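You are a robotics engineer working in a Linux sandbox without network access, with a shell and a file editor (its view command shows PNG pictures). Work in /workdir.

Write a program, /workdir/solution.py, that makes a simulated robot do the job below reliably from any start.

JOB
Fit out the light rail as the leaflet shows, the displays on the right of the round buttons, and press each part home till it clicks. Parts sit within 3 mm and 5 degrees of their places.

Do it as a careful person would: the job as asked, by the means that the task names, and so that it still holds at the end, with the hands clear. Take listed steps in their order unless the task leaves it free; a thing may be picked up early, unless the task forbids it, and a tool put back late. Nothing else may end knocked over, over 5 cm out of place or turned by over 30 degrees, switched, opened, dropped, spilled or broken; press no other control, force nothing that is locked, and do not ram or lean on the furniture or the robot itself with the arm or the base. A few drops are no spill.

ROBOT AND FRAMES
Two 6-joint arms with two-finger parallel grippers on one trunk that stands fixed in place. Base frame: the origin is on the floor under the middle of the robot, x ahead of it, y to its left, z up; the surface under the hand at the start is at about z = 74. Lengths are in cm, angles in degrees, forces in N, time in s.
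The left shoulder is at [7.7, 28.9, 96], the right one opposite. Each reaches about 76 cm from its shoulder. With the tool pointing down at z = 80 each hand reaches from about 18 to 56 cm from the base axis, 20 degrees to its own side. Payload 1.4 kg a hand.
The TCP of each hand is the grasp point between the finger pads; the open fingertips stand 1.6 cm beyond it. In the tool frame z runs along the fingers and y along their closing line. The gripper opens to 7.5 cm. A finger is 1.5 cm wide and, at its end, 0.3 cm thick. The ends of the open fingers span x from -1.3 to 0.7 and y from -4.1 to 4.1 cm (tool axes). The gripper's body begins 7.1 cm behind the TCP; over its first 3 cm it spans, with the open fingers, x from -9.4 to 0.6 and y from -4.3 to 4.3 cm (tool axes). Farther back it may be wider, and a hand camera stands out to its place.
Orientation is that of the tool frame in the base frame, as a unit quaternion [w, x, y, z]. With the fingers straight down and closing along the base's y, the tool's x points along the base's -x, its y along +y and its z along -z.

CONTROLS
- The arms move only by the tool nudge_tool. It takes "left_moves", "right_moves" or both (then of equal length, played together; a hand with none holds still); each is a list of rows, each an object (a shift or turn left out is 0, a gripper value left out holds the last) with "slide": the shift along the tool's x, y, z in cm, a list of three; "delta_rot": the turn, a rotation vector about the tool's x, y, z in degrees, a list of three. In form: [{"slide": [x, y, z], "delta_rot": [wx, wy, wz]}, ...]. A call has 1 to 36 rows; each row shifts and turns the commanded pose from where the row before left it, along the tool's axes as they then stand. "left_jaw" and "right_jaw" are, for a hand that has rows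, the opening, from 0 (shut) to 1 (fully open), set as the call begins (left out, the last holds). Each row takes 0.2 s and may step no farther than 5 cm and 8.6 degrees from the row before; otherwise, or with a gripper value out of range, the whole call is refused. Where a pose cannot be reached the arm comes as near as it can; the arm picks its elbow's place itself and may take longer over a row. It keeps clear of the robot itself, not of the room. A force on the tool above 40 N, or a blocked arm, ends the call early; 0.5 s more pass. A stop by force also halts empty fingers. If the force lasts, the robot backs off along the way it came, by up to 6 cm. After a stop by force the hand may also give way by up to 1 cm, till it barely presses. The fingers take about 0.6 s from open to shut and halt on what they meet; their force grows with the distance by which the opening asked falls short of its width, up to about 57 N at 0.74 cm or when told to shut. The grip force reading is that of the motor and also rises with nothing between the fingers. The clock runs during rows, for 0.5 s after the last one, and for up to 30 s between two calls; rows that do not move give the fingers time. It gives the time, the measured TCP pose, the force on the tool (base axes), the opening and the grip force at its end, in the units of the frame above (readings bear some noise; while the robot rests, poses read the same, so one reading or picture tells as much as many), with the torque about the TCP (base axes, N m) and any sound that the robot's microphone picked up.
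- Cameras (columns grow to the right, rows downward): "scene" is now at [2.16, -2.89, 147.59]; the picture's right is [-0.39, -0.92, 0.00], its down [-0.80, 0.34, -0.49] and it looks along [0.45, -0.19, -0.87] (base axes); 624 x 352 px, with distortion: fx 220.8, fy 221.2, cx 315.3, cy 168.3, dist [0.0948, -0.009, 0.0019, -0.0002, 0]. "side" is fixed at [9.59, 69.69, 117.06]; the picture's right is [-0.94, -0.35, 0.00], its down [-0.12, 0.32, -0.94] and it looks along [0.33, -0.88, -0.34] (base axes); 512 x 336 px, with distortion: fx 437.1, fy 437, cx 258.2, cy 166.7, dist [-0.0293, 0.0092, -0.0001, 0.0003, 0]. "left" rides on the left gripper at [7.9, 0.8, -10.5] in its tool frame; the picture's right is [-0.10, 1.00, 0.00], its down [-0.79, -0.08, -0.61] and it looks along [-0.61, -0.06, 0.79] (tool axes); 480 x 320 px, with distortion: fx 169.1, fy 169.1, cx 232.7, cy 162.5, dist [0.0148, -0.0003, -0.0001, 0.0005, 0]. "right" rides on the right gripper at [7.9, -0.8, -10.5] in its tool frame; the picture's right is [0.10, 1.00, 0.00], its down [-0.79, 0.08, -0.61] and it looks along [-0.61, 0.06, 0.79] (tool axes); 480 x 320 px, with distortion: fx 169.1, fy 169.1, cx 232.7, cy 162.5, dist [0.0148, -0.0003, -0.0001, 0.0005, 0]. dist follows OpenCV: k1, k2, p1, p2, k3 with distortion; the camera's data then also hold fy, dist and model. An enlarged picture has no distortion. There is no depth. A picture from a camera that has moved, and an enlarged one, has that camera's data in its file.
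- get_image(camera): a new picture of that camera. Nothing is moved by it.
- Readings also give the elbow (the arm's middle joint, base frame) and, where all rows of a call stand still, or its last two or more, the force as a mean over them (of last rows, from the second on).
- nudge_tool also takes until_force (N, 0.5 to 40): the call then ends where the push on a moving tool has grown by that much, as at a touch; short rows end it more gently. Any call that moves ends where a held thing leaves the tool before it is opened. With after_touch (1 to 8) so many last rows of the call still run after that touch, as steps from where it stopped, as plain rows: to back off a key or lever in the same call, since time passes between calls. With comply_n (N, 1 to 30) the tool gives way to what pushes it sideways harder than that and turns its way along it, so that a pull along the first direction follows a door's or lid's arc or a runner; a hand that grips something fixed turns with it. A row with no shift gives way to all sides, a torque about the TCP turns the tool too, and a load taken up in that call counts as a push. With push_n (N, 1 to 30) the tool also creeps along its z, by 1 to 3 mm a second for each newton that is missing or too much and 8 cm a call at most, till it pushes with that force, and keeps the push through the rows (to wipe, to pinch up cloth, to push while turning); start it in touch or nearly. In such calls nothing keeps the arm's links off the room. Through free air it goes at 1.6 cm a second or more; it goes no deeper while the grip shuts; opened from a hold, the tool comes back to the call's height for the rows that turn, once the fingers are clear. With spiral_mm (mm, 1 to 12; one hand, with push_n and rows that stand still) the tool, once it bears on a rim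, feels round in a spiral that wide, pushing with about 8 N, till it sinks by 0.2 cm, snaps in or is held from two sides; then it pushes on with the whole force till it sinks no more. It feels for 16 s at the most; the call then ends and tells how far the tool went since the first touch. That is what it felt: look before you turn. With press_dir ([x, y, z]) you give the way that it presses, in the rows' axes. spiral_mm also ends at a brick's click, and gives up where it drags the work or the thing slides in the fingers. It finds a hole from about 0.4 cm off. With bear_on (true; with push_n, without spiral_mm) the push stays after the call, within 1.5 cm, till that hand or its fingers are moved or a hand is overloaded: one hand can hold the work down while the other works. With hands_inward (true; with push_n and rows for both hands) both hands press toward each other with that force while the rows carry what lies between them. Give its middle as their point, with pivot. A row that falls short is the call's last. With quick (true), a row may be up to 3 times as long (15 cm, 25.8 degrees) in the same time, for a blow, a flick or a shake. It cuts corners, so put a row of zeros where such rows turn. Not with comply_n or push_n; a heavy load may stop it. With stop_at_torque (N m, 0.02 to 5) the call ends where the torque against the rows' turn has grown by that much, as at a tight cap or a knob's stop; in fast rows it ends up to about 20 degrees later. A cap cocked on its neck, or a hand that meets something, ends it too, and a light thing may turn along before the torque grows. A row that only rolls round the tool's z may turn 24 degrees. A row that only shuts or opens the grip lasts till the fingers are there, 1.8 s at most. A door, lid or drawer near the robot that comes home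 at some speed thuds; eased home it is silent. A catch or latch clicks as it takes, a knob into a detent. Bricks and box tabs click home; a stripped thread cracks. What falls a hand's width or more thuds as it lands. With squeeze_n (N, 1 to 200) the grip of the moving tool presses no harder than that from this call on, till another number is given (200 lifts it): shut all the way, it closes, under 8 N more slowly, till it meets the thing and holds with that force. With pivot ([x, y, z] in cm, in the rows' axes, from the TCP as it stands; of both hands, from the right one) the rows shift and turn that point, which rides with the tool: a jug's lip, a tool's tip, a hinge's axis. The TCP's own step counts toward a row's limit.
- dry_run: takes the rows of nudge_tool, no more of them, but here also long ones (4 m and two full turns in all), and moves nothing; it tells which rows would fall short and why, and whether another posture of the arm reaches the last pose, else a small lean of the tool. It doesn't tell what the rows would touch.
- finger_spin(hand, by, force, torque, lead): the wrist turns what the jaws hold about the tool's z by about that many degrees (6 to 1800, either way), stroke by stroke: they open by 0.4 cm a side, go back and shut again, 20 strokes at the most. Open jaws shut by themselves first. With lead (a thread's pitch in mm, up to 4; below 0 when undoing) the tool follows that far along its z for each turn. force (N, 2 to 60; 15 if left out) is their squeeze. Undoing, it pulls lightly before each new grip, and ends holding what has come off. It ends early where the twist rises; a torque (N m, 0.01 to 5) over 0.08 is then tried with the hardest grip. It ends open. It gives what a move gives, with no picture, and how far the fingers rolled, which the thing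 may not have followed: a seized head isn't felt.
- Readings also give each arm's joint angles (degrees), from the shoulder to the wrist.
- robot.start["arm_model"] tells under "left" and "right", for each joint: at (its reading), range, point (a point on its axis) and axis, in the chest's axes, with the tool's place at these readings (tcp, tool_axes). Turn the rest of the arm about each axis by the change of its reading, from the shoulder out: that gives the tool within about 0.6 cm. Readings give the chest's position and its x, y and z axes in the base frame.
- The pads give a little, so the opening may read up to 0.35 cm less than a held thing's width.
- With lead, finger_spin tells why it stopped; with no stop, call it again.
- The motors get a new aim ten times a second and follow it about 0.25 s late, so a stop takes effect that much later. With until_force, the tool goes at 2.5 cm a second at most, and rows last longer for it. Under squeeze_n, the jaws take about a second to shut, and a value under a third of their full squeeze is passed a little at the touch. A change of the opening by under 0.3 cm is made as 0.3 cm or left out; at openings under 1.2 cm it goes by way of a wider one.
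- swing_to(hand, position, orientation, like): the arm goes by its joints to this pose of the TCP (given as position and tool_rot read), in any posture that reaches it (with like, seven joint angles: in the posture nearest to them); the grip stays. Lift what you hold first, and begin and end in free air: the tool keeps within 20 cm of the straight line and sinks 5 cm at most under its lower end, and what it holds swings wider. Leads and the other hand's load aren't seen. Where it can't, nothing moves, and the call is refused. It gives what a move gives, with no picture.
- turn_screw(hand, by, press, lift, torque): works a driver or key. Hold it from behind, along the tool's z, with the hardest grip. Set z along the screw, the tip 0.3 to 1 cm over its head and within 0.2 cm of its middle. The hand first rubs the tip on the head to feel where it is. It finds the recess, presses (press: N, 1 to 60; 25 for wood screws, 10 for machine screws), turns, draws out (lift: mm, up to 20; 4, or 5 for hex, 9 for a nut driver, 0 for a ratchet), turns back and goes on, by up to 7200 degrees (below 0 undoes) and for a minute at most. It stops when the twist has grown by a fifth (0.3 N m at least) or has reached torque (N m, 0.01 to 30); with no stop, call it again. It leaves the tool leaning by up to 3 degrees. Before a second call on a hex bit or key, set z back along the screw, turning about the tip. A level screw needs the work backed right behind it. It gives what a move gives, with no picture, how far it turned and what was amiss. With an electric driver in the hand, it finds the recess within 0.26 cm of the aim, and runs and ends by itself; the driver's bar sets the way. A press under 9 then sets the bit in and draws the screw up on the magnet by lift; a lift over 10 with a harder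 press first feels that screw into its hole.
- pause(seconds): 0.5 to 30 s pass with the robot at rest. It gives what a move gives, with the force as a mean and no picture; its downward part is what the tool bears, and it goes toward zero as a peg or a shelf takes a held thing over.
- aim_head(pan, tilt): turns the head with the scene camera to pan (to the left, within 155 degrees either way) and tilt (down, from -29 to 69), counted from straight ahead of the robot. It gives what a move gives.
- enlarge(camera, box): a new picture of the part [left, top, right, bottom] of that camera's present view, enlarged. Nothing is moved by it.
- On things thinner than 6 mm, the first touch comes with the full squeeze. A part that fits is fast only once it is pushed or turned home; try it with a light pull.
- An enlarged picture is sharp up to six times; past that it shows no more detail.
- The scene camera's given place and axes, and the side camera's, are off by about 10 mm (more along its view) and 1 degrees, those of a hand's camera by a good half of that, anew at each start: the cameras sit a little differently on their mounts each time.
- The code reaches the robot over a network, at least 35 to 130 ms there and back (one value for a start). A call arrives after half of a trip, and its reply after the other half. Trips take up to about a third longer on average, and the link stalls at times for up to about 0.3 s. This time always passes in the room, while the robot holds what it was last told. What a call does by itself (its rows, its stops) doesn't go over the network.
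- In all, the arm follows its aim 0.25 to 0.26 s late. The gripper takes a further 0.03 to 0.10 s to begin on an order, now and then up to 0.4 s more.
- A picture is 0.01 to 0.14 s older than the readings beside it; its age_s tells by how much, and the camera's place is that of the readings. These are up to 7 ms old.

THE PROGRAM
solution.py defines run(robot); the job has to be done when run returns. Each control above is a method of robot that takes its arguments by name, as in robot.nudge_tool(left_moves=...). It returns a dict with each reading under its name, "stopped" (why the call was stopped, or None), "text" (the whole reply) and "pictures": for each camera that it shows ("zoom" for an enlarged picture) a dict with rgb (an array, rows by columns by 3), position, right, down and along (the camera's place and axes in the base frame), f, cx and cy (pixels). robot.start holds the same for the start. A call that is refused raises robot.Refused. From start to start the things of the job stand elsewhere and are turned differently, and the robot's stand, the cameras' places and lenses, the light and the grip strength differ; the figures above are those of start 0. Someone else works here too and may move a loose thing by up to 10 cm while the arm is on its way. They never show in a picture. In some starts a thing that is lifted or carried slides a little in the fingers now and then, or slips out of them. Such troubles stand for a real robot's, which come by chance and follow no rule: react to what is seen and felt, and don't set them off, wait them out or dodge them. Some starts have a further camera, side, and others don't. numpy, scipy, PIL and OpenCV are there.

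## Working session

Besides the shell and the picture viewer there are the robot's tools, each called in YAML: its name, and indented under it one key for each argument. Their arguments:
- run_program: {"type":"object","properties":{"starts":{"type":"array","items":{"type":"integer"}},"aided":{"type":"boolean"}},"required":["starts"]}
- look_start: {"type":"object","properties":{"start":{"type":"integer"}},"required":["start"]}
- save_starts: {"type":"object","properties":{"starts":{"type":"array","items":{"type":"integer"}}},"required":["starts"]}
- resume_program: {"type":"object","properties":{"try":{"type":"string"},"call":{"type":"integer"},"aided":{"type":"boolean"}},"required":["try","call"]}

Start 0 reads:
t: 0.0
left_position: [32.04, 9.75, 96.28]
left_tool_rot: [0.003, 0.002, 1.0, 0.002]
left_wrist_force: [-0.6, 0.2, 0.5]
left_wrist_torque: [0.04, 0.01, -0.01]
left_gripper_width: 7.51
left_grip_force: 0.0
left_joint angles: [33.8, 20.6, 0.0, 84.0, 75.2, 90.3, 33.5]
left_elbow: [15.4, 23.7, 120.7]
right_position: [23.81, -48.54, 99.14]
right_tool_rot: [-0.001, 0.003, 1.0, -0.003]
right_wrist_force: [-0.3, -0.8, -0.5]
right_wrist_torque: [-0.03, -0.04, -0.01]
right_gripper_width: 7.51
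right_grip_force: 0.1
right_joint angles: [-39.7, 3.6, 0.0, 98.4, 77.9, 90.4, -39.4]
right_elbow: [8.8, -32.31, 122.31]
chest position: [0.0, 0.01, 96.02]
chest axes: [[1.0, 0.0, 0.0], [0.0, 1.0, 0.0], [0.0, 0.0, 1.0]]
head pan, tilt: [-23.2, 60.5]
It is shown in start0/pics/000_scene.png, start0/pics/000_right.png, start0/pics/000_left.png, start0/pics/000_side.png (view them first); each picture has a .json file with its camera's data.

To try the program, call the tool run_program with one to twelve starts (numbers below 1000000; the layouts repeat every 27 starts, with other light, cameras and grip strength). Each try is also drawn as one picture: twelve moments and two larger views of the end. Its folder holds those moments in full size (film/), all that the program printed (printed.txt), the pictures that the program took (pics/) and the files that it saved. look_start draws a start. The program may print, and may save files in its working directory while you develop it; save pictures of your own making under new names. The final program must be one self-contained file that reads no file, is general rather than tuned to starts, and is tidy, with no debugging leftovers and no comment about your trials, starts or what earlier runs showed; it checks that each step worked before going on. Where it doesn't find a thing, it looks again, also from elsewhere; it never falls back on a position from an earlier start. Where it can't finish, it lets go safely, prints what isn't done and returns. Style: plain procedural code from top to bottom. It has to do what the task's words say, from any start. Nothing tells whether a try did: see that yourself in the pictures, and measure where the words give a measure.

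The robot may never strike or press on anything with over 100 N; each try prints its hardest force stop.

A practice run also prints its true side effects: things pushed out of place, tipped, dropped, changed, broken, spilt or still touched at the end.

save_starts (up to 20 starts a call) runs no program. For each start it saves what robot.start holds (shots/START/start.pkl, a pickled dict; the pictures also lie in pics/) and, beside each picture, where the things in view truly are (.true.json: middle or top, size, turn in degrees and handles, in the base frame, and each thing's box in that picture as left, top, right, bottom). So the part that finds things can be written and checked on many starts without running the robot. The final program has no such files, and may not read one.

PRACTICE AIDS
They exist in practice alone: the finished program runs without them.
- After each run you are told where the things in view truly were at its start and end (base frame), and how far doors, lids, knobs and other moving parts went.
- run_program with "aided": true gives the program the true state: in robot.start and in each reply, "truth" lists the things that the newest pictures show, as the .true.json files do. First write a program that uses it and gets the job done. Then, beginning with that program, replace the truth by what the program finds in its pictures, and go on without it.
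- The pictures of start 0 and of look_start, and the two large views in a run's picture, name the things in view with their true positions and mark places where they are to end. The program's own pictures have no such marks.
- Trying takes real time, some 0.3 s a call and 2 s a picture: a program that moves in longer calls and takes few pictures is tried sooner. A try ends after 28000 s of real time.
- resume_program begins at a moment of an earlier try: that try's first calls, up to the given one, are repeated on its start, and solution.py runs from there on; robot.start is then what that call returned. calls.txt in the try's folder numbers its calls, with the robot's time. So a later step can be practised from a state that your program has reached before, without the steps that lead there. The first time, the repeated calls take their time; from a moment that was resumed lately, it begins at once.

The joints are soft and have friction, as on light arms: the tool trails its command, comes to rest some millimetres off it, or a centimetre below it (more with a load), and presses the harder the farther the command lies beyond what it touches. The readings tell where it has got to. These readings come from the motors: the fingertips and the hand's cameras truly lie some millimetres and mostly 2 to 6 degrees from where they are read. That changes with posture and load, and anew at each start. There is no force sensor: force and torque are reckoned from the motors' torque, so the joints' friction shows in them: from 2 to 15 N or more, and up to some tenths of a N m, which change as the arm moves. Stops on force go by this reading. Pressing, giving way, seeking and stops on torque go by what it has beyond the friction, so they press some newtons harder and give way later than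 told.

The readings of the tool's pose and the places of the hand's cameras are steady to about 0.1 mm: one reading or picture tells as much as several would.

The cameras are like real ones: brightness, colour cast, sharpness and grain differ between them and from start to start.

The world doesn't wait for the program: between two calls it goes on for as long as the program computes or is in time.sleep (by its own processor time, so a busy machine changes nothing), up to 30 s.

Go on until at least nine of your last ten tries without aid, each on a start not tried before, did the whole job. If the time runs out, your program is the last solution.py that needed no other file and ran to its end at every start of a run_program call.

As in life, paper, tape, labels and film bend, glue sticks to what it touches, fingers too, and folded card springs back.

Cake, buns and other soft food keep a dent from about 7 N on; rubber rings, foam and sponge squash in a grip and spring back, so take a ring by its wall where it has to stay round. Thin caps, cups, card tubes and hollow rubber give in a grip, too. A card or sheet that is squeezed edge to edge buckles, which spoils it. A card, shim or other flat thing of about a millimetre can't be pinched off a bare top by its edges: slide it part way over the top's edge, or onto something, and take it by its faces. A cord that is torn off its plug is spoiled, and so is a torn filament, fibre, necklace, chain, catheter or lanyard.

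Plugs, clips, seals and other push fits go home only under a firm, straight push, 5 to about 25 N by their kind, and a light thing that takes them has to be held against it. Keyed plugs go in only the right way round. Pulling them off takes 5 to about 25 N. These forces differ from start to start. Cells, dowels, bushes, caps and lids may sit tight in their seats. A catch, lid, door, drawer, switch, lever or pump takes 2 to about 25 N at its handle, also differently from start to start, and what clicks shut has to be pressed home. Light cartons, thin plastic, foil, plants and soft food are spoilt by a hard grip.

```bash
cd /workdir; ls -laR . | head -50; for f in start0/pics/*.json; do echo $f; cat $f; echo; done
```

```text
.:
total 16
drwxr-xr-x  4 agent agent 4096 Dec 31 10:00 .
drwxr-xr-x 22 root  root  4096 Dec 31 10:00 ..
drwxr-xr-x  2 agent agent 4096 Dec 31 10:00 pics
drwxr-xr-x  3 agent agent 4096 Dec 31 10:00 start0

./pics:
total 8
drwxr-xr-x 2 agent agent 4096 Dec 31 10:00 .
drwxr-xr-x 4 agent agent 4096 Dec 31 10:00 ..

./start0:
total 12
drwxr-xr-x 3 agent agent 4096 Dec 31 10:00 .
drwxr-xr-x 4 agent agent 4096 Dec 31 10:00 ..
drwxr-xr-x 2 agent agent 4096 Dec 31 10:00 pics

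./start0/pics:
total 1072
drwxr-xr-x 2 agent agent   4096 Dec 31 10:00 .
drwxr-xr-x 3 agent agent   4096 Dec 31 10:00 ..
-rw-r--r-- 1 agent agent    275 Jan  1  1970 000_left.json
-rw-r--r-- 1 agent agent 245568 Jan  1  1970 000_left.png
-rw-r--r-- 1 agent agent    275 Jan  1  1970 000_right.json
-rw-r--r-- 1 agent agent 249369 Jan  1  1970 000_right.png
-rw-r--r-- 1 agent agent    272 Jan  1  1970 000_scene.json
-rw-r--r-- 1 agent agent 289554 Jan  1  1970 000_scene.png
-rw-r--r-- 1 agent agent    275 Jan  1  1970 000_side.json
-rw-r--r-- 1 agent agent 284595 Jan  1  1970 000_side.png
start0/pics/000_left.json
{"position": [24.03, 10.51, 106.73], "right": [0.1015, 0.9948, 0.0049], "down": [0.7836, -0.083, 0.6157], "along": [0.6129, -0.0587, -0.7879], "f": 169.1, "cx": 232.7, "cy": 162.5, "fy": 169.1, "dist": [0.0148, -0.0003, -0.0001, 0.0005, 0], "model": "radial", "age_s": 0.036}
start0/pics/000_right.json
{"position": [15.94, -49.24, 109.6], "right": [-0.0933, 0.9957, -0.006], "down": [0.7889, 0.0776, 0.6096], "along": [0.6074, 0.0521, -0.7927], "f": 169.1, "cx": 232.7, "cy": 162.5, "fy": 169.1, "dist": [0.0148, -0.0003, -0.0001, 0.0005, 0], "model": "radial", "age_s": 0.038}
start0/pics/000_scene.json
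{"position": [2.16, -2.89, 147.59], "right": [-0.3932, -0.9194, 0.0], "down": [-0.8001, 0.3422, -0.4927], "along": [0.453, -0.1938, -0.8702], "f": 220.8, "cx": 315.3, "cy": 168.3, "fy": 221.2, "dist": [0.0948, -0.009, 0.0019, -0.0002, 0], "model": "radial", "age_s": 0.02}
start0/pics/000_side.json
{"position": [9.59, 69.69, 117.06], "right": [-0.9357, -0.3527, 0.0], "down": [-0.1205, 0.3196, -0.9399], "along": [0.3315, -0.8795, -0.3416], "f": 437.1, "cx": 258.2, "cy": 166.7, "fy": 437.0, "dist": [-0.0293, 0.0092, -0.0001, 0.0003, 0], "model": "radial", "age_s": 0.075}
```

View /workdir/start0/pics/000_scene.png

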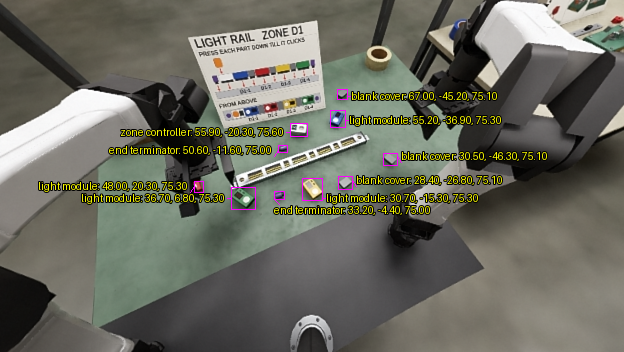

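View /workdir/start0/pics/000_right.png

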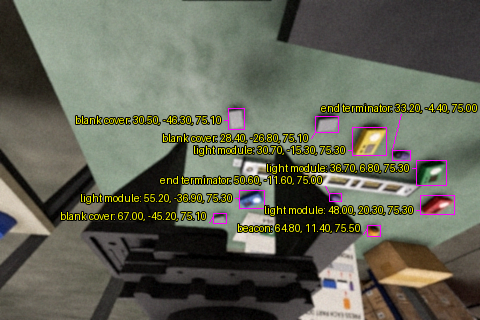

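View /workdir/start0/pics/000_left.png

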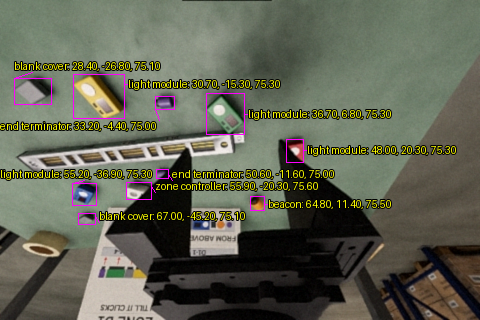

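View /workdir/start0/pics/000_side.png

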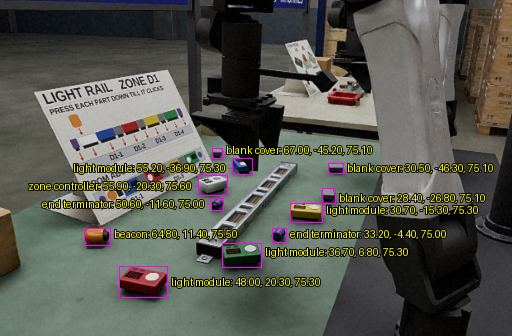

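save_starts:
  starts: [0,1,2,3,4,5,6,7,8,9,10,11,12,13,14,15,16,17,18,19]

```text
shots/0: start.pkl, pics/000_scene.true.json, pics/000_right.true.json, pics/000_left.true.json, pics/000_side.true.json
shots/1: start.pkl, pics/000_scene.true.json, pics/000_right.true.json, pics/000_left.true.json, pics/000_side.true.json
shots/2: start.pkl, pics/000_scene.true.json, pics/000_right.true.json, pics/000_left.true.json, pics/000_side.true.json
shots/3: start.pkl, pics/000_scene.true.json, pics/000_right.true.json, pics/000_left.true.json, pics/000_side.true.json
shots/4: start.pkl, pics/000_scene.true.json, pics/000_right.true.json, pics/000_left.true.json, pics/000_side.true.json
shots/5: start.pkl, pics/000_scene.true.json, pics/000_right.true.json, pics/000_left.true.json, pics/000_side.true.json
shots/6: start.pkl, pics/000_scene.true.json, pics/000_right.true.json, pics/000_left.true.json, pics/000_side.true.json
shots/7: start.pkl, pics/000_scene.true.json, pics/000_right.true.json, pics/000_left.true.json, pics/000_side.true.json
shots/8: start.pkl, pics/000_scene.true.json, pics/000_right.true.json, pics/000_left.true.json, pics/000_side.true.json
shots/9: start.pkl, pics/000_scene.true.json, pics/000_right.true.json, pics/000_left.true.json, pics/000_side.true.json
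shots/10: start.pkl, pics/000_scene.true.json, pics/000_right.true.json, pics/000_left.true.json, pics/000_side.true.json
shots/11: start.pkl, pics/000_scene.true.json, pics/000_right.true.json, pics/000_left.true.json, pics/000_side.true.json
shots/12: start.pkl, pics/000_scene.true.json, pics/000_right.true.json, pics/000_left.true.json, pics/000_side.true.json
shots/13: start.pkl, pics/000_scene.true.json, pics/000_right.true.json, pics/000_left.true.json, pics/000_side.true.json
shots/14: start.pkl, pics/000_scene.true.json, pics/000_right.true.json, pics/000_left.true.json, pics/000_side.true.json
shots/15: start.pkl, pics/000_scene.true.json, pics/000_right.true.json, pics/000_left.true.json, pics/000_side.true.json
shots/16: start.pkl, pics/000_scene.true.json, pics/000_right.true.json, pics/000_left.true.json, pics/000_side.true.json
shots/17: start.pkl, pics/000_scene.true.json, pics/000_right.true.json, pics/000_left.true.json, pics/000_side.true.json
shots/18: start.pkl, pics/000_scene.true.json, pics/000_right.true.json, pics/000_left.true.json, pics/000_side.true.json
shots/19: start.pkl, pics/000_scene.true.json, pics/000_right.true.json, pics/000_left.true.json, pics/000_side.true.json
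```

```bash
cd /workdir; nproc; free -g; python3 -c "import cv2, scipy, numpy, sys; print(sys.version, cv2.__version__, scipy.__version__, numpy.__version__)"; pip list 2>/dev/null
```

```text
2
               total        used        free      shared  buff/cache   available
Mem:               3           0           3           0           0           3
Swap:              0           0           0
3.13.15 (main, Aug  5 2026, 12:25:43) [GCC 15.3.0] 4.12.0 1.16.1 2.3.5
```

```bash
cd /workdir; ls shots/0 shots/0/pics; python3 -m json.tool shots/0/pics/000_scene.true.json | tr -d ' \n' | sed 's/},{/},\n{/g'; echo; python3 -c "
import pickle
s=pickle.load(open('shots/0/start.pkl','rb'))
for k,v in s.items():
    if k=='pictures':
        for c,p in v.items(): print(c,{a:(b if a!='rgb' else b.shape) for a,b in p.items()})
    else: print(k,repr(v))
"
```

```text
shots/0:
pics
start.pkl

shots/0/pics:
000_left.json
000_left.png
000_left.true.json
000_right.json
000_right.png
000_right.true.json
000_scene.json
000_scene.png
000_scene.true.json
000_side.json
000_side.png
000_side.true.json
{"time_s":0.0,"things":[{"name":"endterminator","centre":[50.6,-11.6,75.0],"size":[2.1,2.1,3.0],"yaw":-92.0,"tilt":90,"foot_top_z":[74.0,76.1],"box":[278,145,287,152]},
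{"name":"zonecontroller","centre":[55.9,-20.3,75.6],"size":[6.0,4.0,3.2],"yaw":61.0,"tilt":0,"foot_top_z":[74.0,77.2],"box":[290,123,307,136]},
{"name":"lightmodule","centre":[55.2,-36.9,75.3],"size":[6.6,4.0,2.6],"yaw":-49.0,"tilt":0,"foot_top_z":[74.0,76.6],"box":[330,110,345,127]},
{"name":"blankcover","centre":[28.4,-26.8,75.1],"size":[3.0,4.0,2.2],"yaw":-165.0,"tilt":0,"foot_top_z":[74.0,76.2],"box":[338,176,352,189]},
{"name":"lightmodule","centre":[48.0,20.3,75.3],"size":[6.6,4.0,2.6],"yaw":5.0,"tilt":0,"foot_top_z":[74.0,76.6],"box":[194,181,203,192]},
{"name":"blankcover","centre":[67.0,-45.2,75.1],"size":[3.0,4.0,2.2],"yaw":-157.0,"tilt":0,"foot_top_z":[74.0,76.2],"box":[337,89,347,99]},
{"name":"lightmodule","centre":[30.7,-15.3,75.3],"size":[6.6,4.0,2.6],"yaw":12.0,"tilt":0,"foot_top_z":[74.0,76.6],"box":[302,178,322,200]},
{"name":"blankcover","centre":[30.5,-46.3,75.1],"size":[3.0,4.0,2.2],"yaw":-71.0,"tilt":0,"foot_top_z":[74.0,76.2],"box":[383,153,397,165]},
{"name":"lightmodule","centre":[36.7,6.8,75.3],"size":[6.6,4.0,2.6],"yaw":33.0,"tilt":0,"foot_top_z":[74.0,76.6],"box":[231,187,255,209]},
{"name":"endterminator","centre":[33.2,-4.4,75.0],"size":[2.1,2.1,3.0],"yaw":87.0,"tilt":90,"foot_top_z":[74.0,76.1],"box":[274,191,284,199]},
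{"name":"beacon","centre":[64.8,11.4,75.5],"size":[3.1,3.1,4.3],"yaw":26.0,"tilt":90,"foot_top_z":[74.0,77.1]}]}
stopped None
text 't: 0.0\nleft_position: [32.04, 9.75, 96.28]\nleft_tool_rot: [0.003, 0.002, 1.0, 0.002]\nleft_wrist_force: [-0.6, 0.2, 0.5]\nleft_wrist_torque: [0.04, 0.01, -0.01]\nleft_gripper_width: 7.51\nleft_grip_force: 0.0\nleft_joint angles: [33.8, 20.6, 0.0, 84.0, 75.2, 90.3, 33.5]\nleft_elbow: [15.4, 23.7, 120.7]\nright_position: [23.81, -48.54, 99.14]\nright_tool_rot: [-0.001, 0.003, 1.0, -0.003]\nright_wrist_force: [-0.3, -0.8, -0.5]\nright_wrist_torque: [-0.03, -0.04, -0.01]\nright_gripper_width: 7.51\nright_grip_force: 0.1\nright_joint angles: [-39.7, 3.6, 0.0, 98.4, 77.9, 90.4, -39.4]\nright_elbow: [8.8, -32.31, 122.31]\nchest position: [0.0, 0.01, 96.02]\nchest axes: [[1.0, 0.0, 0.0], [0.0, 1.0, 0.0], [0.0, 0.0, 1.0]]\nhead pan, tilt: [-23.2, 60.5]'
t 0.0
left_position [32.04, 9.75, 96.28]
left_tool_rot [0.003, 0.002, 1.0, 0.002]
left_wrist_force [-0.6, 0.2, 0.5]
left_wrist_torque [0.04, 0.01, -0.01]
left_gripper_width 7.51
left_grip_force 0.0
left_joint angles [33.8, 20.6, 0.0, 84.0, 75.2, 90.3, 33.5]
left_elbow [15.4, 23.7, 120.7]
right_position [23.81, -48.54, 99.14]
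right_tool_rot [-0.001, 0.003, 1.0, -0.003]
right_wrist_force [-0.3, -0.8, -0.5]
right_wrist_torque [-0.03, -0.04, -0.01]
right_gripper_width 7.51
right_grip_force 0.1
right_joint angles [-39.7, 3.6, 0.0, 98.4, 77.9, 90.4, -39.4]
right_elbow [8.8, -32.31, 122.31]
chest position [0.0, 0.01, 96.02]
chest axes [[1.0, 0.0, 0.0], [0.0, 1.0, 0.0], [0.0, 0.0, 1.0]]
head pan, tilt [-23.2, 60.5]
scene {'position': array([  2.16,  -2.89, 147.59]), 'right': array([-0.3932, -0.9194,  0.    ]), 'down': array([-0.8001,  0.3422, -0.4927]), 'along': array([ 0.453 , -0.1938, -0.8702]), 'f': 220.8, 'cx': 315.3, 'cy': 168.3, 'fy': 221.2, 'dist': array([ 0.0948, -0.009 ,  0.0019, -0.0002,  0.    ]), 'model': 'radial', 'age_s': 0.02, 'rgb': (352, 624, 3)}
right {'position': array([ 15.94, -49.24, 109.6 ]), 'right': array([-0.0933,  0.9957, -0.006 ]), 'down': array([0.7889, 0.0776, 0.6096]), 'along': array([ 0.6074,  0.0521, -0.7927]), 'f': 169.1, 'cx': 232.7, 'cy': 162.5, 'fy': 169.1, 'dist': array([ 0.0148, -0.0003, -0.0001,  0.0005,  0.    ]), 'model': 'radial', 'age_s': 0.038, 'rgb': (320, 480, 3)}
left {'position': array([ 24.03,  10.51, 106.73]), 'right': array([0.1015, 0.9948, 0.0049]), 'down': array([ 0.7836, -0.083 ,  0.6157]), 'along': array([ 0.6129, -0.0587, -0.7879]), 'f': 169.1, 'cx': 232.7, 'cy': 162.5, 'fy': 169.1, 'dist': array([ 0.0148, -0.0003, -0.0001,  0.0005,  0.    ]), 'model': 'radial', 'age_s': 0.036, 'rgb': (320, 480, 3)}
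side {'position': array([  9.59,  69.69, 117.06]), 'right': array([-0.9357, -0.3527,  0.    ]), 'down': array([-0.1205,  0.3196, -0.9399]), 'along': array([ 0.3315, -0.8795, -0.3416]), 'f': 437.1, 'cx': 258.2, 'cy': 166.7, 'fy': 437.0, 'dist': array([-0.0293,  0.0092, -0.0001,  0.0003,  0.    ]), 'model': 'radial', 'age_s': 0.075, 'rgb': (336, 512, 3)}
arm_model {'left': {'at': [33.81, 20.6, 0.0, 84.01, 75.23, 90.31, 33.52], 'range': [[-148.0, 173.0], [-88.0, 118.0], [0.0, 0.0], [2.0, 175.0], [-88.0, 88.0], [2.0, 178.0], [-118.0, 118.0]], 'point': [[6.0, 30.0, -4.09], [7.66, 28.89, 0.0], [7.66, 28.89, 0.0], [15.38, 23.72, 24.71], [36.33, 9.68, 24.34], [39.63, 7.48, 16.95], [36.37, 9.68, 13.41]], 'axis': [[0.0, 0.0, -1.0], [0.5564, 0.8309, 0.0], [0.0, 0.0, 0.0], [0.5564, 0.8309, 0.0], [0.5564, 0.8309, 0.0], [0.8309, -0.5564, 0.0028], [-0.0053, -0.003, 1.0]], 'slides': [False, False, False, False, False, False, False], 'tcp': [32.04, 9.75, 0.29], 'tool_axes': [[-1.0, 0.005, -0.0053], [0.005, 1.0, 0.003], [0.0053, 0.003, -1.0]]}, 'right': {'at': [-39.69, 3.57, 0.0, 98.39, 77.85, 90.43, -39.41], 'range': [[-148.0, 173.0], [-88.0, 118.0], [0.0, 0.0], [2.0, 175.0], [-88.0, 88.0], [2.0, 178.0], [-118.0, 118.0]], 'point': [[6.0, -30.0, -4.09], [7.54, -31.28, 0.0], [7.54, -31.28, 0.0], [8.81, -32.33, 26.35], [28.21, -48.43, 27.14], [31.26, -50.96, 19.75], [28.22, -48.47, 16.21]], 'axis': [[0.0, 0.0, 1.0], [0.6386, 0.7695, 0.0], [0.0, 0.0, 0.0], [0.6386, 0.7695, 0.0], [0.6386, 0.7695, 0.0], [-0.7695, 0.6386, -0.0032], [-0.0023, -0.0078, -1.0]], 'slides': [False, False, False, False, False, False, False], 'tcp': [23.79, -48.55, 3.12], 'tool_axes': [[-1.0, 0.0048, 0.0023], [0.0048, 1.0, -0.0078], [-0.0023, -0.0078, -1.0]]}}
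```

save_starts:
  starts: [20,21,22,23,24,25,26,27,28,29,30,31,32,33,34,35,36,37,38,39]

```text
shots/20: start.pkl, pics/000_scene.true.json, pics/000_right.true.json, pics/000_left.true.json, pics/000_side.true.json
shots/21: start.pkl, pics/000_scene.true.json, pics/000_right.true.json, pics/000_left.true.json, pics/000_side.true.json
shots/22: start.pkl, pics/000_scene.true.json, pics/000_right.true.json, pics/000_left.true.json, pics/000_side.true.json
shots/23: start.pkl, pics/000_scene.true.json, pics/000_right.true.json, pics/000_left.true.json, pics/000_side.true.json
shots/24: start.pkl, pics/000_scene.true.json, pics/000_right.true.json, pics/000_left.true.json, pics/000_side.true.json
shots/25: start.pkl, pics/000_scene.true.json, pics/000_right.true.json, pics/000_left.true.json, pics/000_side.true.json
shots/26: start.pkl, pics/000_scene.true.json, pics/000_right.true.json, pics/000_left.true.json, pics/000_side.true.json
shots/27: start.pkl, pics/000_scene.true.json, pics/000_right.true.json, pics/000_left.true.json, pics/000_side.true.json
shots/28: start.pkl, pics/000_scene.true.json, pics/000_right.true.json, pics/000_left.true.json, pics/000_side.true.json
shots/29: start.pkl, pics/000_scene.true.json, pics/000_right.true.json, pics/000_left.true.json, pics/000_side.true.json
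shots/30: start.pkl, pics/000_scene.true.json, pics/000_right.true.json, pics/000_left.true.json, pics/000_side.true.json
shots/31: start.pkl, pics/000_scene.true.json, pics/000_right.true.json, pics/000_left.true.json, pics/000_side.true.json
shots/32: start.pkl, pics/000_scene.true.json, pics/000_right.true.json, pics/000_left.true.json, pics/000_side.true.json
shots/33: start.pkl, pics/000_scene.true.json, pics/000_right.true.json, pics/000_left.true.json, pics/000_side.true.json
shots/34: start.pkl, pics/000_scene.true.json, pics/000_right.true.json, pics/000_left.true.json, pics/000_side.true.json
shots/35: start.pkl, pics/000_scene.true.json, pics/000_right.true.json, pics/000_left.true.json, pics/000_side.true.json
shots/36: start.pkl, pics/000_scene.true.json, pics/000_right.true.json, pics/000_left.true.json, pics/000_side.true.json
shots/37: start.pkl, pics/000_scene.true.json, pics/000_right.true.json, pics/000_left.true.json, pics/000_side.true.json
shots/38: start.pkl, pics/000_scene.true.json, pics/000_right.true.json, pics/000_left.true.json, pics/000_side.true.json
shots/39: start.pkl, pics/000_scene.true.json, pics/000_right.true.json, pics/000_left.true.json, pics/000_side.true.json
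```

```bash
cd /workdir; mkdir -p v; cat > mont.py <<'E'
import pickle,cv2,numpy as np,sys
for k in range(3):
    ims=[]
    for i in range(9*k,9*k+9):
        s=pickle.load(open(f'shots/{i}/start.pkl','rb'))
        im=s['pictures']['scene']['rgb'][:,:,::-1].copy()
        im=cv2.resize(im,(624,352))
        cv2.putText(im,str(i),(5,25),0,0.8,(0,255,255),2)
        ims.append(im)
    cv2.imwrite(f'v/m{k}.png',np.vstack([np.hstack(ims[j:j+3]) for j in (0,3,6)]))
for i in range(40):
    s=pickle.load(open(f'shots/{i}/start.pkl','rb'))
    print(i,s['left_position'],s['right_position'],s['head pan, tilt'],s['chest position'],{c:(p['rgb'].shape[:2],p['f']) for c,p in s['pictures'].items()})
E
python3 mont.py
```

```text
0 [32.04, 9.75, 96.28] [23.81, -48.54, 99.14] [-23.2, 60.5] [0.0, 0.01, 96.02] {'scene': ((352, 624), 220.8), 'right': ((320, 480), 169.1), 'left': ((320, 480), 169.1), 'side': ((336, 512), 437.1)}
1 [24.29, 48.12, 98.69] [27.73, -44.19, 96.11] [-5.3, 57.6] [0.01, 0.0, 96.0] {'scene': ((352, 624), 270.6), 'right': ((320, 480), 169.1), 'left': ((320, 480), 169.1), 'side': ((336, 512), 429.0)}
2 [26.26, 45.77, 96.08] [25.83, -46.65, 96.09] [-8.9, 62.9] [0.0, 0.0, 96.01] {'scene': ((352, 624), 250.4), 'right': ((320, 480), 169.1), 'left': ((320, 480), 169.1), 'side': ((336, 512), 437.1)}
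3 [26.56, 45.45, 96.22] [29.87, -14.86, 102.05] [-0.8, 52.5] [-0.01, 0.01, 96.02] {'scene': ((352, 624), 212.9), 'right': ((320, 480), 169.1), 'left': ((320, 480), 169.1), 'side': ((336, 512), 437.1)}
4 [27.58, 43.46, 95.88] [23.98, -48.4, 98.61] [-20.7, 60.3] [-0.0, -0.01, 95.99] {'scene': ((352, 624), 268.2), 'right': ((320, 480), 169.1), 'left': ((320, 480), 169.1), 'side': ((336, 512), 437.1)}
5 [30.75, 13.03, 96.29] [25.97, -46.74, 96.26] [-3.6, 61.3] [0.0, 0.0, 96.01] {'scene': ((352, 624), 247.9), 'right': ((320, 480), 169.1), 'left': ((320, 480), 169.1), 'side': ((336, 512), 437.1)}
6 [28.6, 42.15, 98.98] [22.73, -49.53, 101.55] [-33.6, 66.3] [-0.0, -0.01, 96.01] {'scene': ((352, 624), 259.5), 'right': ((320, 480), 169.1), 'left': ((320, 480), 169.1), 'side': ((336, 512), 437.1)}
7 [28.46, 42.69, 96.08] [23.04, -49.34, 96.29] [1.7, 55.3] [0.0, 0.01, 95.99] {'scene': ((352, 624), 246.0), 'right': ((320, 480), 169.1), 'left': ((320, 480), 169.1), 'side': ((336, 512), 355.5)}
8 [37.08, 25.88, 96.28] [29.88, -39.67, 99.19] [25.0, 54.6] [0.01, 0.0, 96.01] {'scene': ((352, 624), 225.8), 'right': ((320, 480), 169.1), 'left': ((320, 480), 169.1), 'side': ((336, 512), 437.1)}
9 [34.9, 18.41, 96.3] [27.05, -44.86, 96.31] [-8.4, 58.1] [0.0, 0.02, 96.0] {'scene': ((352, 624), 240.5), 'right': ((320, 480), 169.1), 'left': ((320, 480), 169.1), 'side': ((336, 512), 437.1)}
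10 [24.56, 47.97, 99.15] [27.37, -44.23, 99.83] [8.5, 59.2] [0.02, -0.01, 95.99] {'scene': ((352, 624), 220.1), 'right': ((320, 480), 169.1), 'left': ((320, 480), 169.1), 'side': ((336, 512), 433.4)}
11 [33.18, 21.42, 99.48] [27.97, -43.46, 96.28] [10.5, 54.5] [-0.01, -0.0, 96.01] {'scene': ((352, 624), 259.2), 'right': ((320, 480), 169.1), 'left': ((320, 480), 169.1), 'side': ((336, 512), 414.5)}
12 [30.11, 14.33, 100.28] [26.6, -45.46, 96.04] [-13.3, 59.4] [0.0, 0.01, 96.0] {'scene': ((352, 624), 271.2), 'right': ((320, 480), 169.1), 'left': ((320, 480), 169.1), 'side': ((336, 512), 412.5)}
13 [27.28, 44.41, 101.99] [35.15, -17.97, 96.29] [-7.2, 59.6] [0.02, 0.02, 96.01] {'scene': ((352, 624), 241.5), 'right': ((320, 480), 169.1), 'left': ((320, 480), 169.1), 'side': ((336, 512), 411.5)}
14 [32.23, 9.25, 96.26] [33.59, -20.68, 96.3] [1.7, 58.1] [-0.0, -0.02, 95.99] {'scene': ((352, 624), 246.0), 'right': ((320, 480), 169.1), 'left': ((320, 480), 169.1), 'side': ((336, 512), 437.1)}
15 [26.11, 7.83, 99.23] [22.46, -49.73, 100.84] [-15.6, 61.9] [0.01, 0.0, 96.01] {'scene': ((352, 624), 265.5), 'right': ((320, 480), 169.1), 'left': ((320, 480), 169.1), 'side': ((336, 512), 437.1)}
16 [31.2, 11.66, 96.29] [25.77, -46.67, 96.15] [-4.6, 58.6] [-0.0, 0.04, 95.99] {'scene': ((352, 624), 248.0), 'right': ((320, 480), 169.1), 'left': ((320, 480), 169.1), 'side': ((336, 512), 437.1)}
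17 [29.13, 16.33, 101.07] [27.46, -44.39, 96.15] [-4.1, 56.5] [-0.0, 0.01, 96.0] {'scene': ((352, 624), 268.8), 'right': ((320, 480), 169.1), 'left': ((320, 480), 169.1), 'side': ((336, 512), 437.1)}
18 [30.51, 37.69, 96.06] [30.59, -24.95, 96.28] [-25.4, 63.2] [0.01, 0.0, 96.01] {'scene': ((352, 624), 269.8), 'right': ((320, 480), 169.1), 'left': ((320, 480), 169.1), 'side': ((336, 512), 437.1)}
19 [28.04, 42.91, 95.98] [31.58, -23.57, 96.32] [-4.6, 58.6] [-0.0, -0.01, 96.01] {'scene': ((352, 624), 249.7), 'right': ((320, 480), 169.1), 'left': ((320, 480), 169.1), 'side': ((336, 512), 416.4)}
20 [25.15, 10.48, 102.15] [26.03, -46.73, 96.27] [1.0, 58.8] [-0.01, 0.0, 95.98] {'scene': ((352, 624), 265.8), 'right': ((320, 480), 169.1), 'left': ((320, 480), 169.1), 'side': ((336, 512), 412.0)}
21 [28.69, 42.21, 100.91] [22.93, -49.88, 96.23] [-3.5, 58.7] [0.0, 0.01, 96.0] {'scene': ((352, 624), 227.1), 'right': ((320, 480), 169.1), 'left': ((320, 480), 169.1), 'side': ((336, 512), 358.4)}
22 [27.15, 3.92, 96.27] [22.14, -50.44, 96.26] [-9.6, 61.1] [0.0, 0.01, 96.0] {'scene': ((352, 624), 246.1), 'right': ((320, 480), 169.1), 'left': ((320, 480), 169.1), 'side': ((336, 512), 409.8)}
23 [30.88, 36.59, 97.95] [26.41, -33.08, 96.26] [-24.1, 45.9] [0.0, -0.01, 96.0] {'scene': ((352, 624), 219.4), 'right': ((320, 480), 169.1), 'left': ((320, 480), 169.1), 'side': ((336, 512), 384.3)}
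24 [27.48, 0.18, 96.29] [19.66, -52.14, 96.3] [-18.9, 58.6] [0.0, -0.01, 96.01] {'scene': ((352, 624), 239.5), 'right': ((320, 480), 169.1), 'left': ((320, 480), 169.1), 'side': ((336, 512), 437.1)}
25 [23.72, 48.79, 102.15] [27.98, -43.22, 96.16] [0.7, 59.6] [-0.01, 0.01, 96.01] {'scene': ((352, 624), 246.6), 'right': ((320, 480), 169.1), 'left': ((320, 480), 169.1), 'side': ((336, 512), 437.1)}
26 [35.26, 24.57, 96.29] [31.49, -11.23, 96.28] [11.8, 56.1] [0.0, 0.0, 95.98] {'scene': ((352, 624), 222.3), 'right': ((320, 480), 169.1), 'left': ((320, 480), 169.1), 'side': ((336, 512), 437.1)}
27 [32.08, 9.63, 96.26] [32.53, -22.41, 96.3] [-15.1, 59.5] [0.01, -0.01, 96.0] {'scene': ((352, 624), 256.8), 'right': ((320, 480), 169.1), 'left': ((320, 480), 169.1), 'side': ((336, 512), 437.1)}
28 [34.32, 19.47, 96.3] [32.16, -9.09, 96.31] [12.2, 60.9] [-0.01, 0.01, 95.99] {'scene': ((352, 624), 212.0), 'right': ((320, 480), 169.1), 'left': ((320, 480), 169.1), 'side': ((336, 512), 437.1)}
29 [30.59, 13.32, 100.09] [25.82, -46.65, 99.6] [-7.1, 59.8] [-0.01, -0.01, 96.01] {'scene': ((352, 624), 213.7), 'right': ((320, 480), 169.1), 'left': ((320, 480), 169.1), 'side': ((336, 512), 437.1)}
30 [26.74, 45.62, 96.21] [30.26, -14.06, 101.68] [-19.4, 56.3] [-0.01, 0.0, 96.01] {'scene': ((352, 624), 297.0), 'right': ((320, 480), 169.1), 'left': ((320, 480), 169.1), 'side': ((336, 512), 437.1)}
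31 [26.34, 7.17, 100.86] [23.99, -48.41, 99.67] [-0.2, 68.8] [0.0, 0.0, 96.0] {'scene': ((352, 624), 221.0), 'right': ((320, 480), 169.1), 'left': ((320, 480), 169.1), 'side': ((336, 512), 437.1)}
32 [30.96, 12.56, 96.31] [25.95, -46.52, 96.21] [0.3, 62.1] [0.0, 0.01, 95.99] {'scene': ((352, 624), 216.8), 'right': ((320, 480), 169.1), 'left': ((320, 480), 169.1), 'side': ((336, 512), 422.9)}
33 [26.38, 7.38, 101.37] [31.62, -23.56, 101.5] [-26.0, 61.7] [-0.0, -0.0, 96.02] {'scene': ((352, 624), 227.0), 'right': ((320, 480), 169.1), 'left': ((320, 480), 169.1), 'side': ((336, 512), 402.7)}
34 [28.52, 42.66, 101.47] [29.79, -15.06, 100.94] [-10.9, 55.7] [0.0, -0.01, 96.01] {'scene': ((352, 624), 214.8), 'right': ((320, 480), 169.1), 'left': ((320, 480), 169.1), 'side': ((336, 512), 412.5)}
35 [20.54, 51.41, 100.19] [29.93, -39.72, 99.63] [7.1, 55.2] [0.01, -0.0, 95.99] {'scene': ((352, 624), 221.9), 'right': ((320, 480), 169.1), 'left': ((320, 480), 169.1), 'side': ((336, 512), 437.1)}
36 [33.52, 20.83, 96.28] [31.12, -11.98, 98.67] [0.4, 59.9] [-0.01, -0.01, 95.99] {'scene': ((352, 624), 236.6), 'right': ((320, 480), 169.1), 'left': ((320, 480), 169.1), 'side': ((336, 512), 437.1)}
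37 [30.76, 12.91, 96.3] [27.54, -44.44, 96.12] [3.1, 61.1] [-0.01, -0.01, 95.99] {'scene': ((352, 624), 283.6), 'right': ((320, 480), 169.1), 'left': ((320, 480), 169.1), 'side': ((336, 512), 437.1)}
38 [23.73, 48.77, 96.27] [27.92, -43.31, 99.07] [3.4, 58.9] [-0.02, -0.01, 96.0] {'scene': ((352, 624), 257.9), 'right': ((320, 480), 169.1), 'left': ((320, 480), 169.1), 'side': ((336, 512), 437.1)}
39 [25.55, 46.99, 98.59] [26.53, -45.27, 100.73] [-11.7, 49.0] [0.01, 0.02, 96.0] {'scene': ((352, 624), 263.5), 'right': ((320, 480), 169.1), 'left': ((320, 480), 169.1), 'side': ((336, 512), 349.6)}
```

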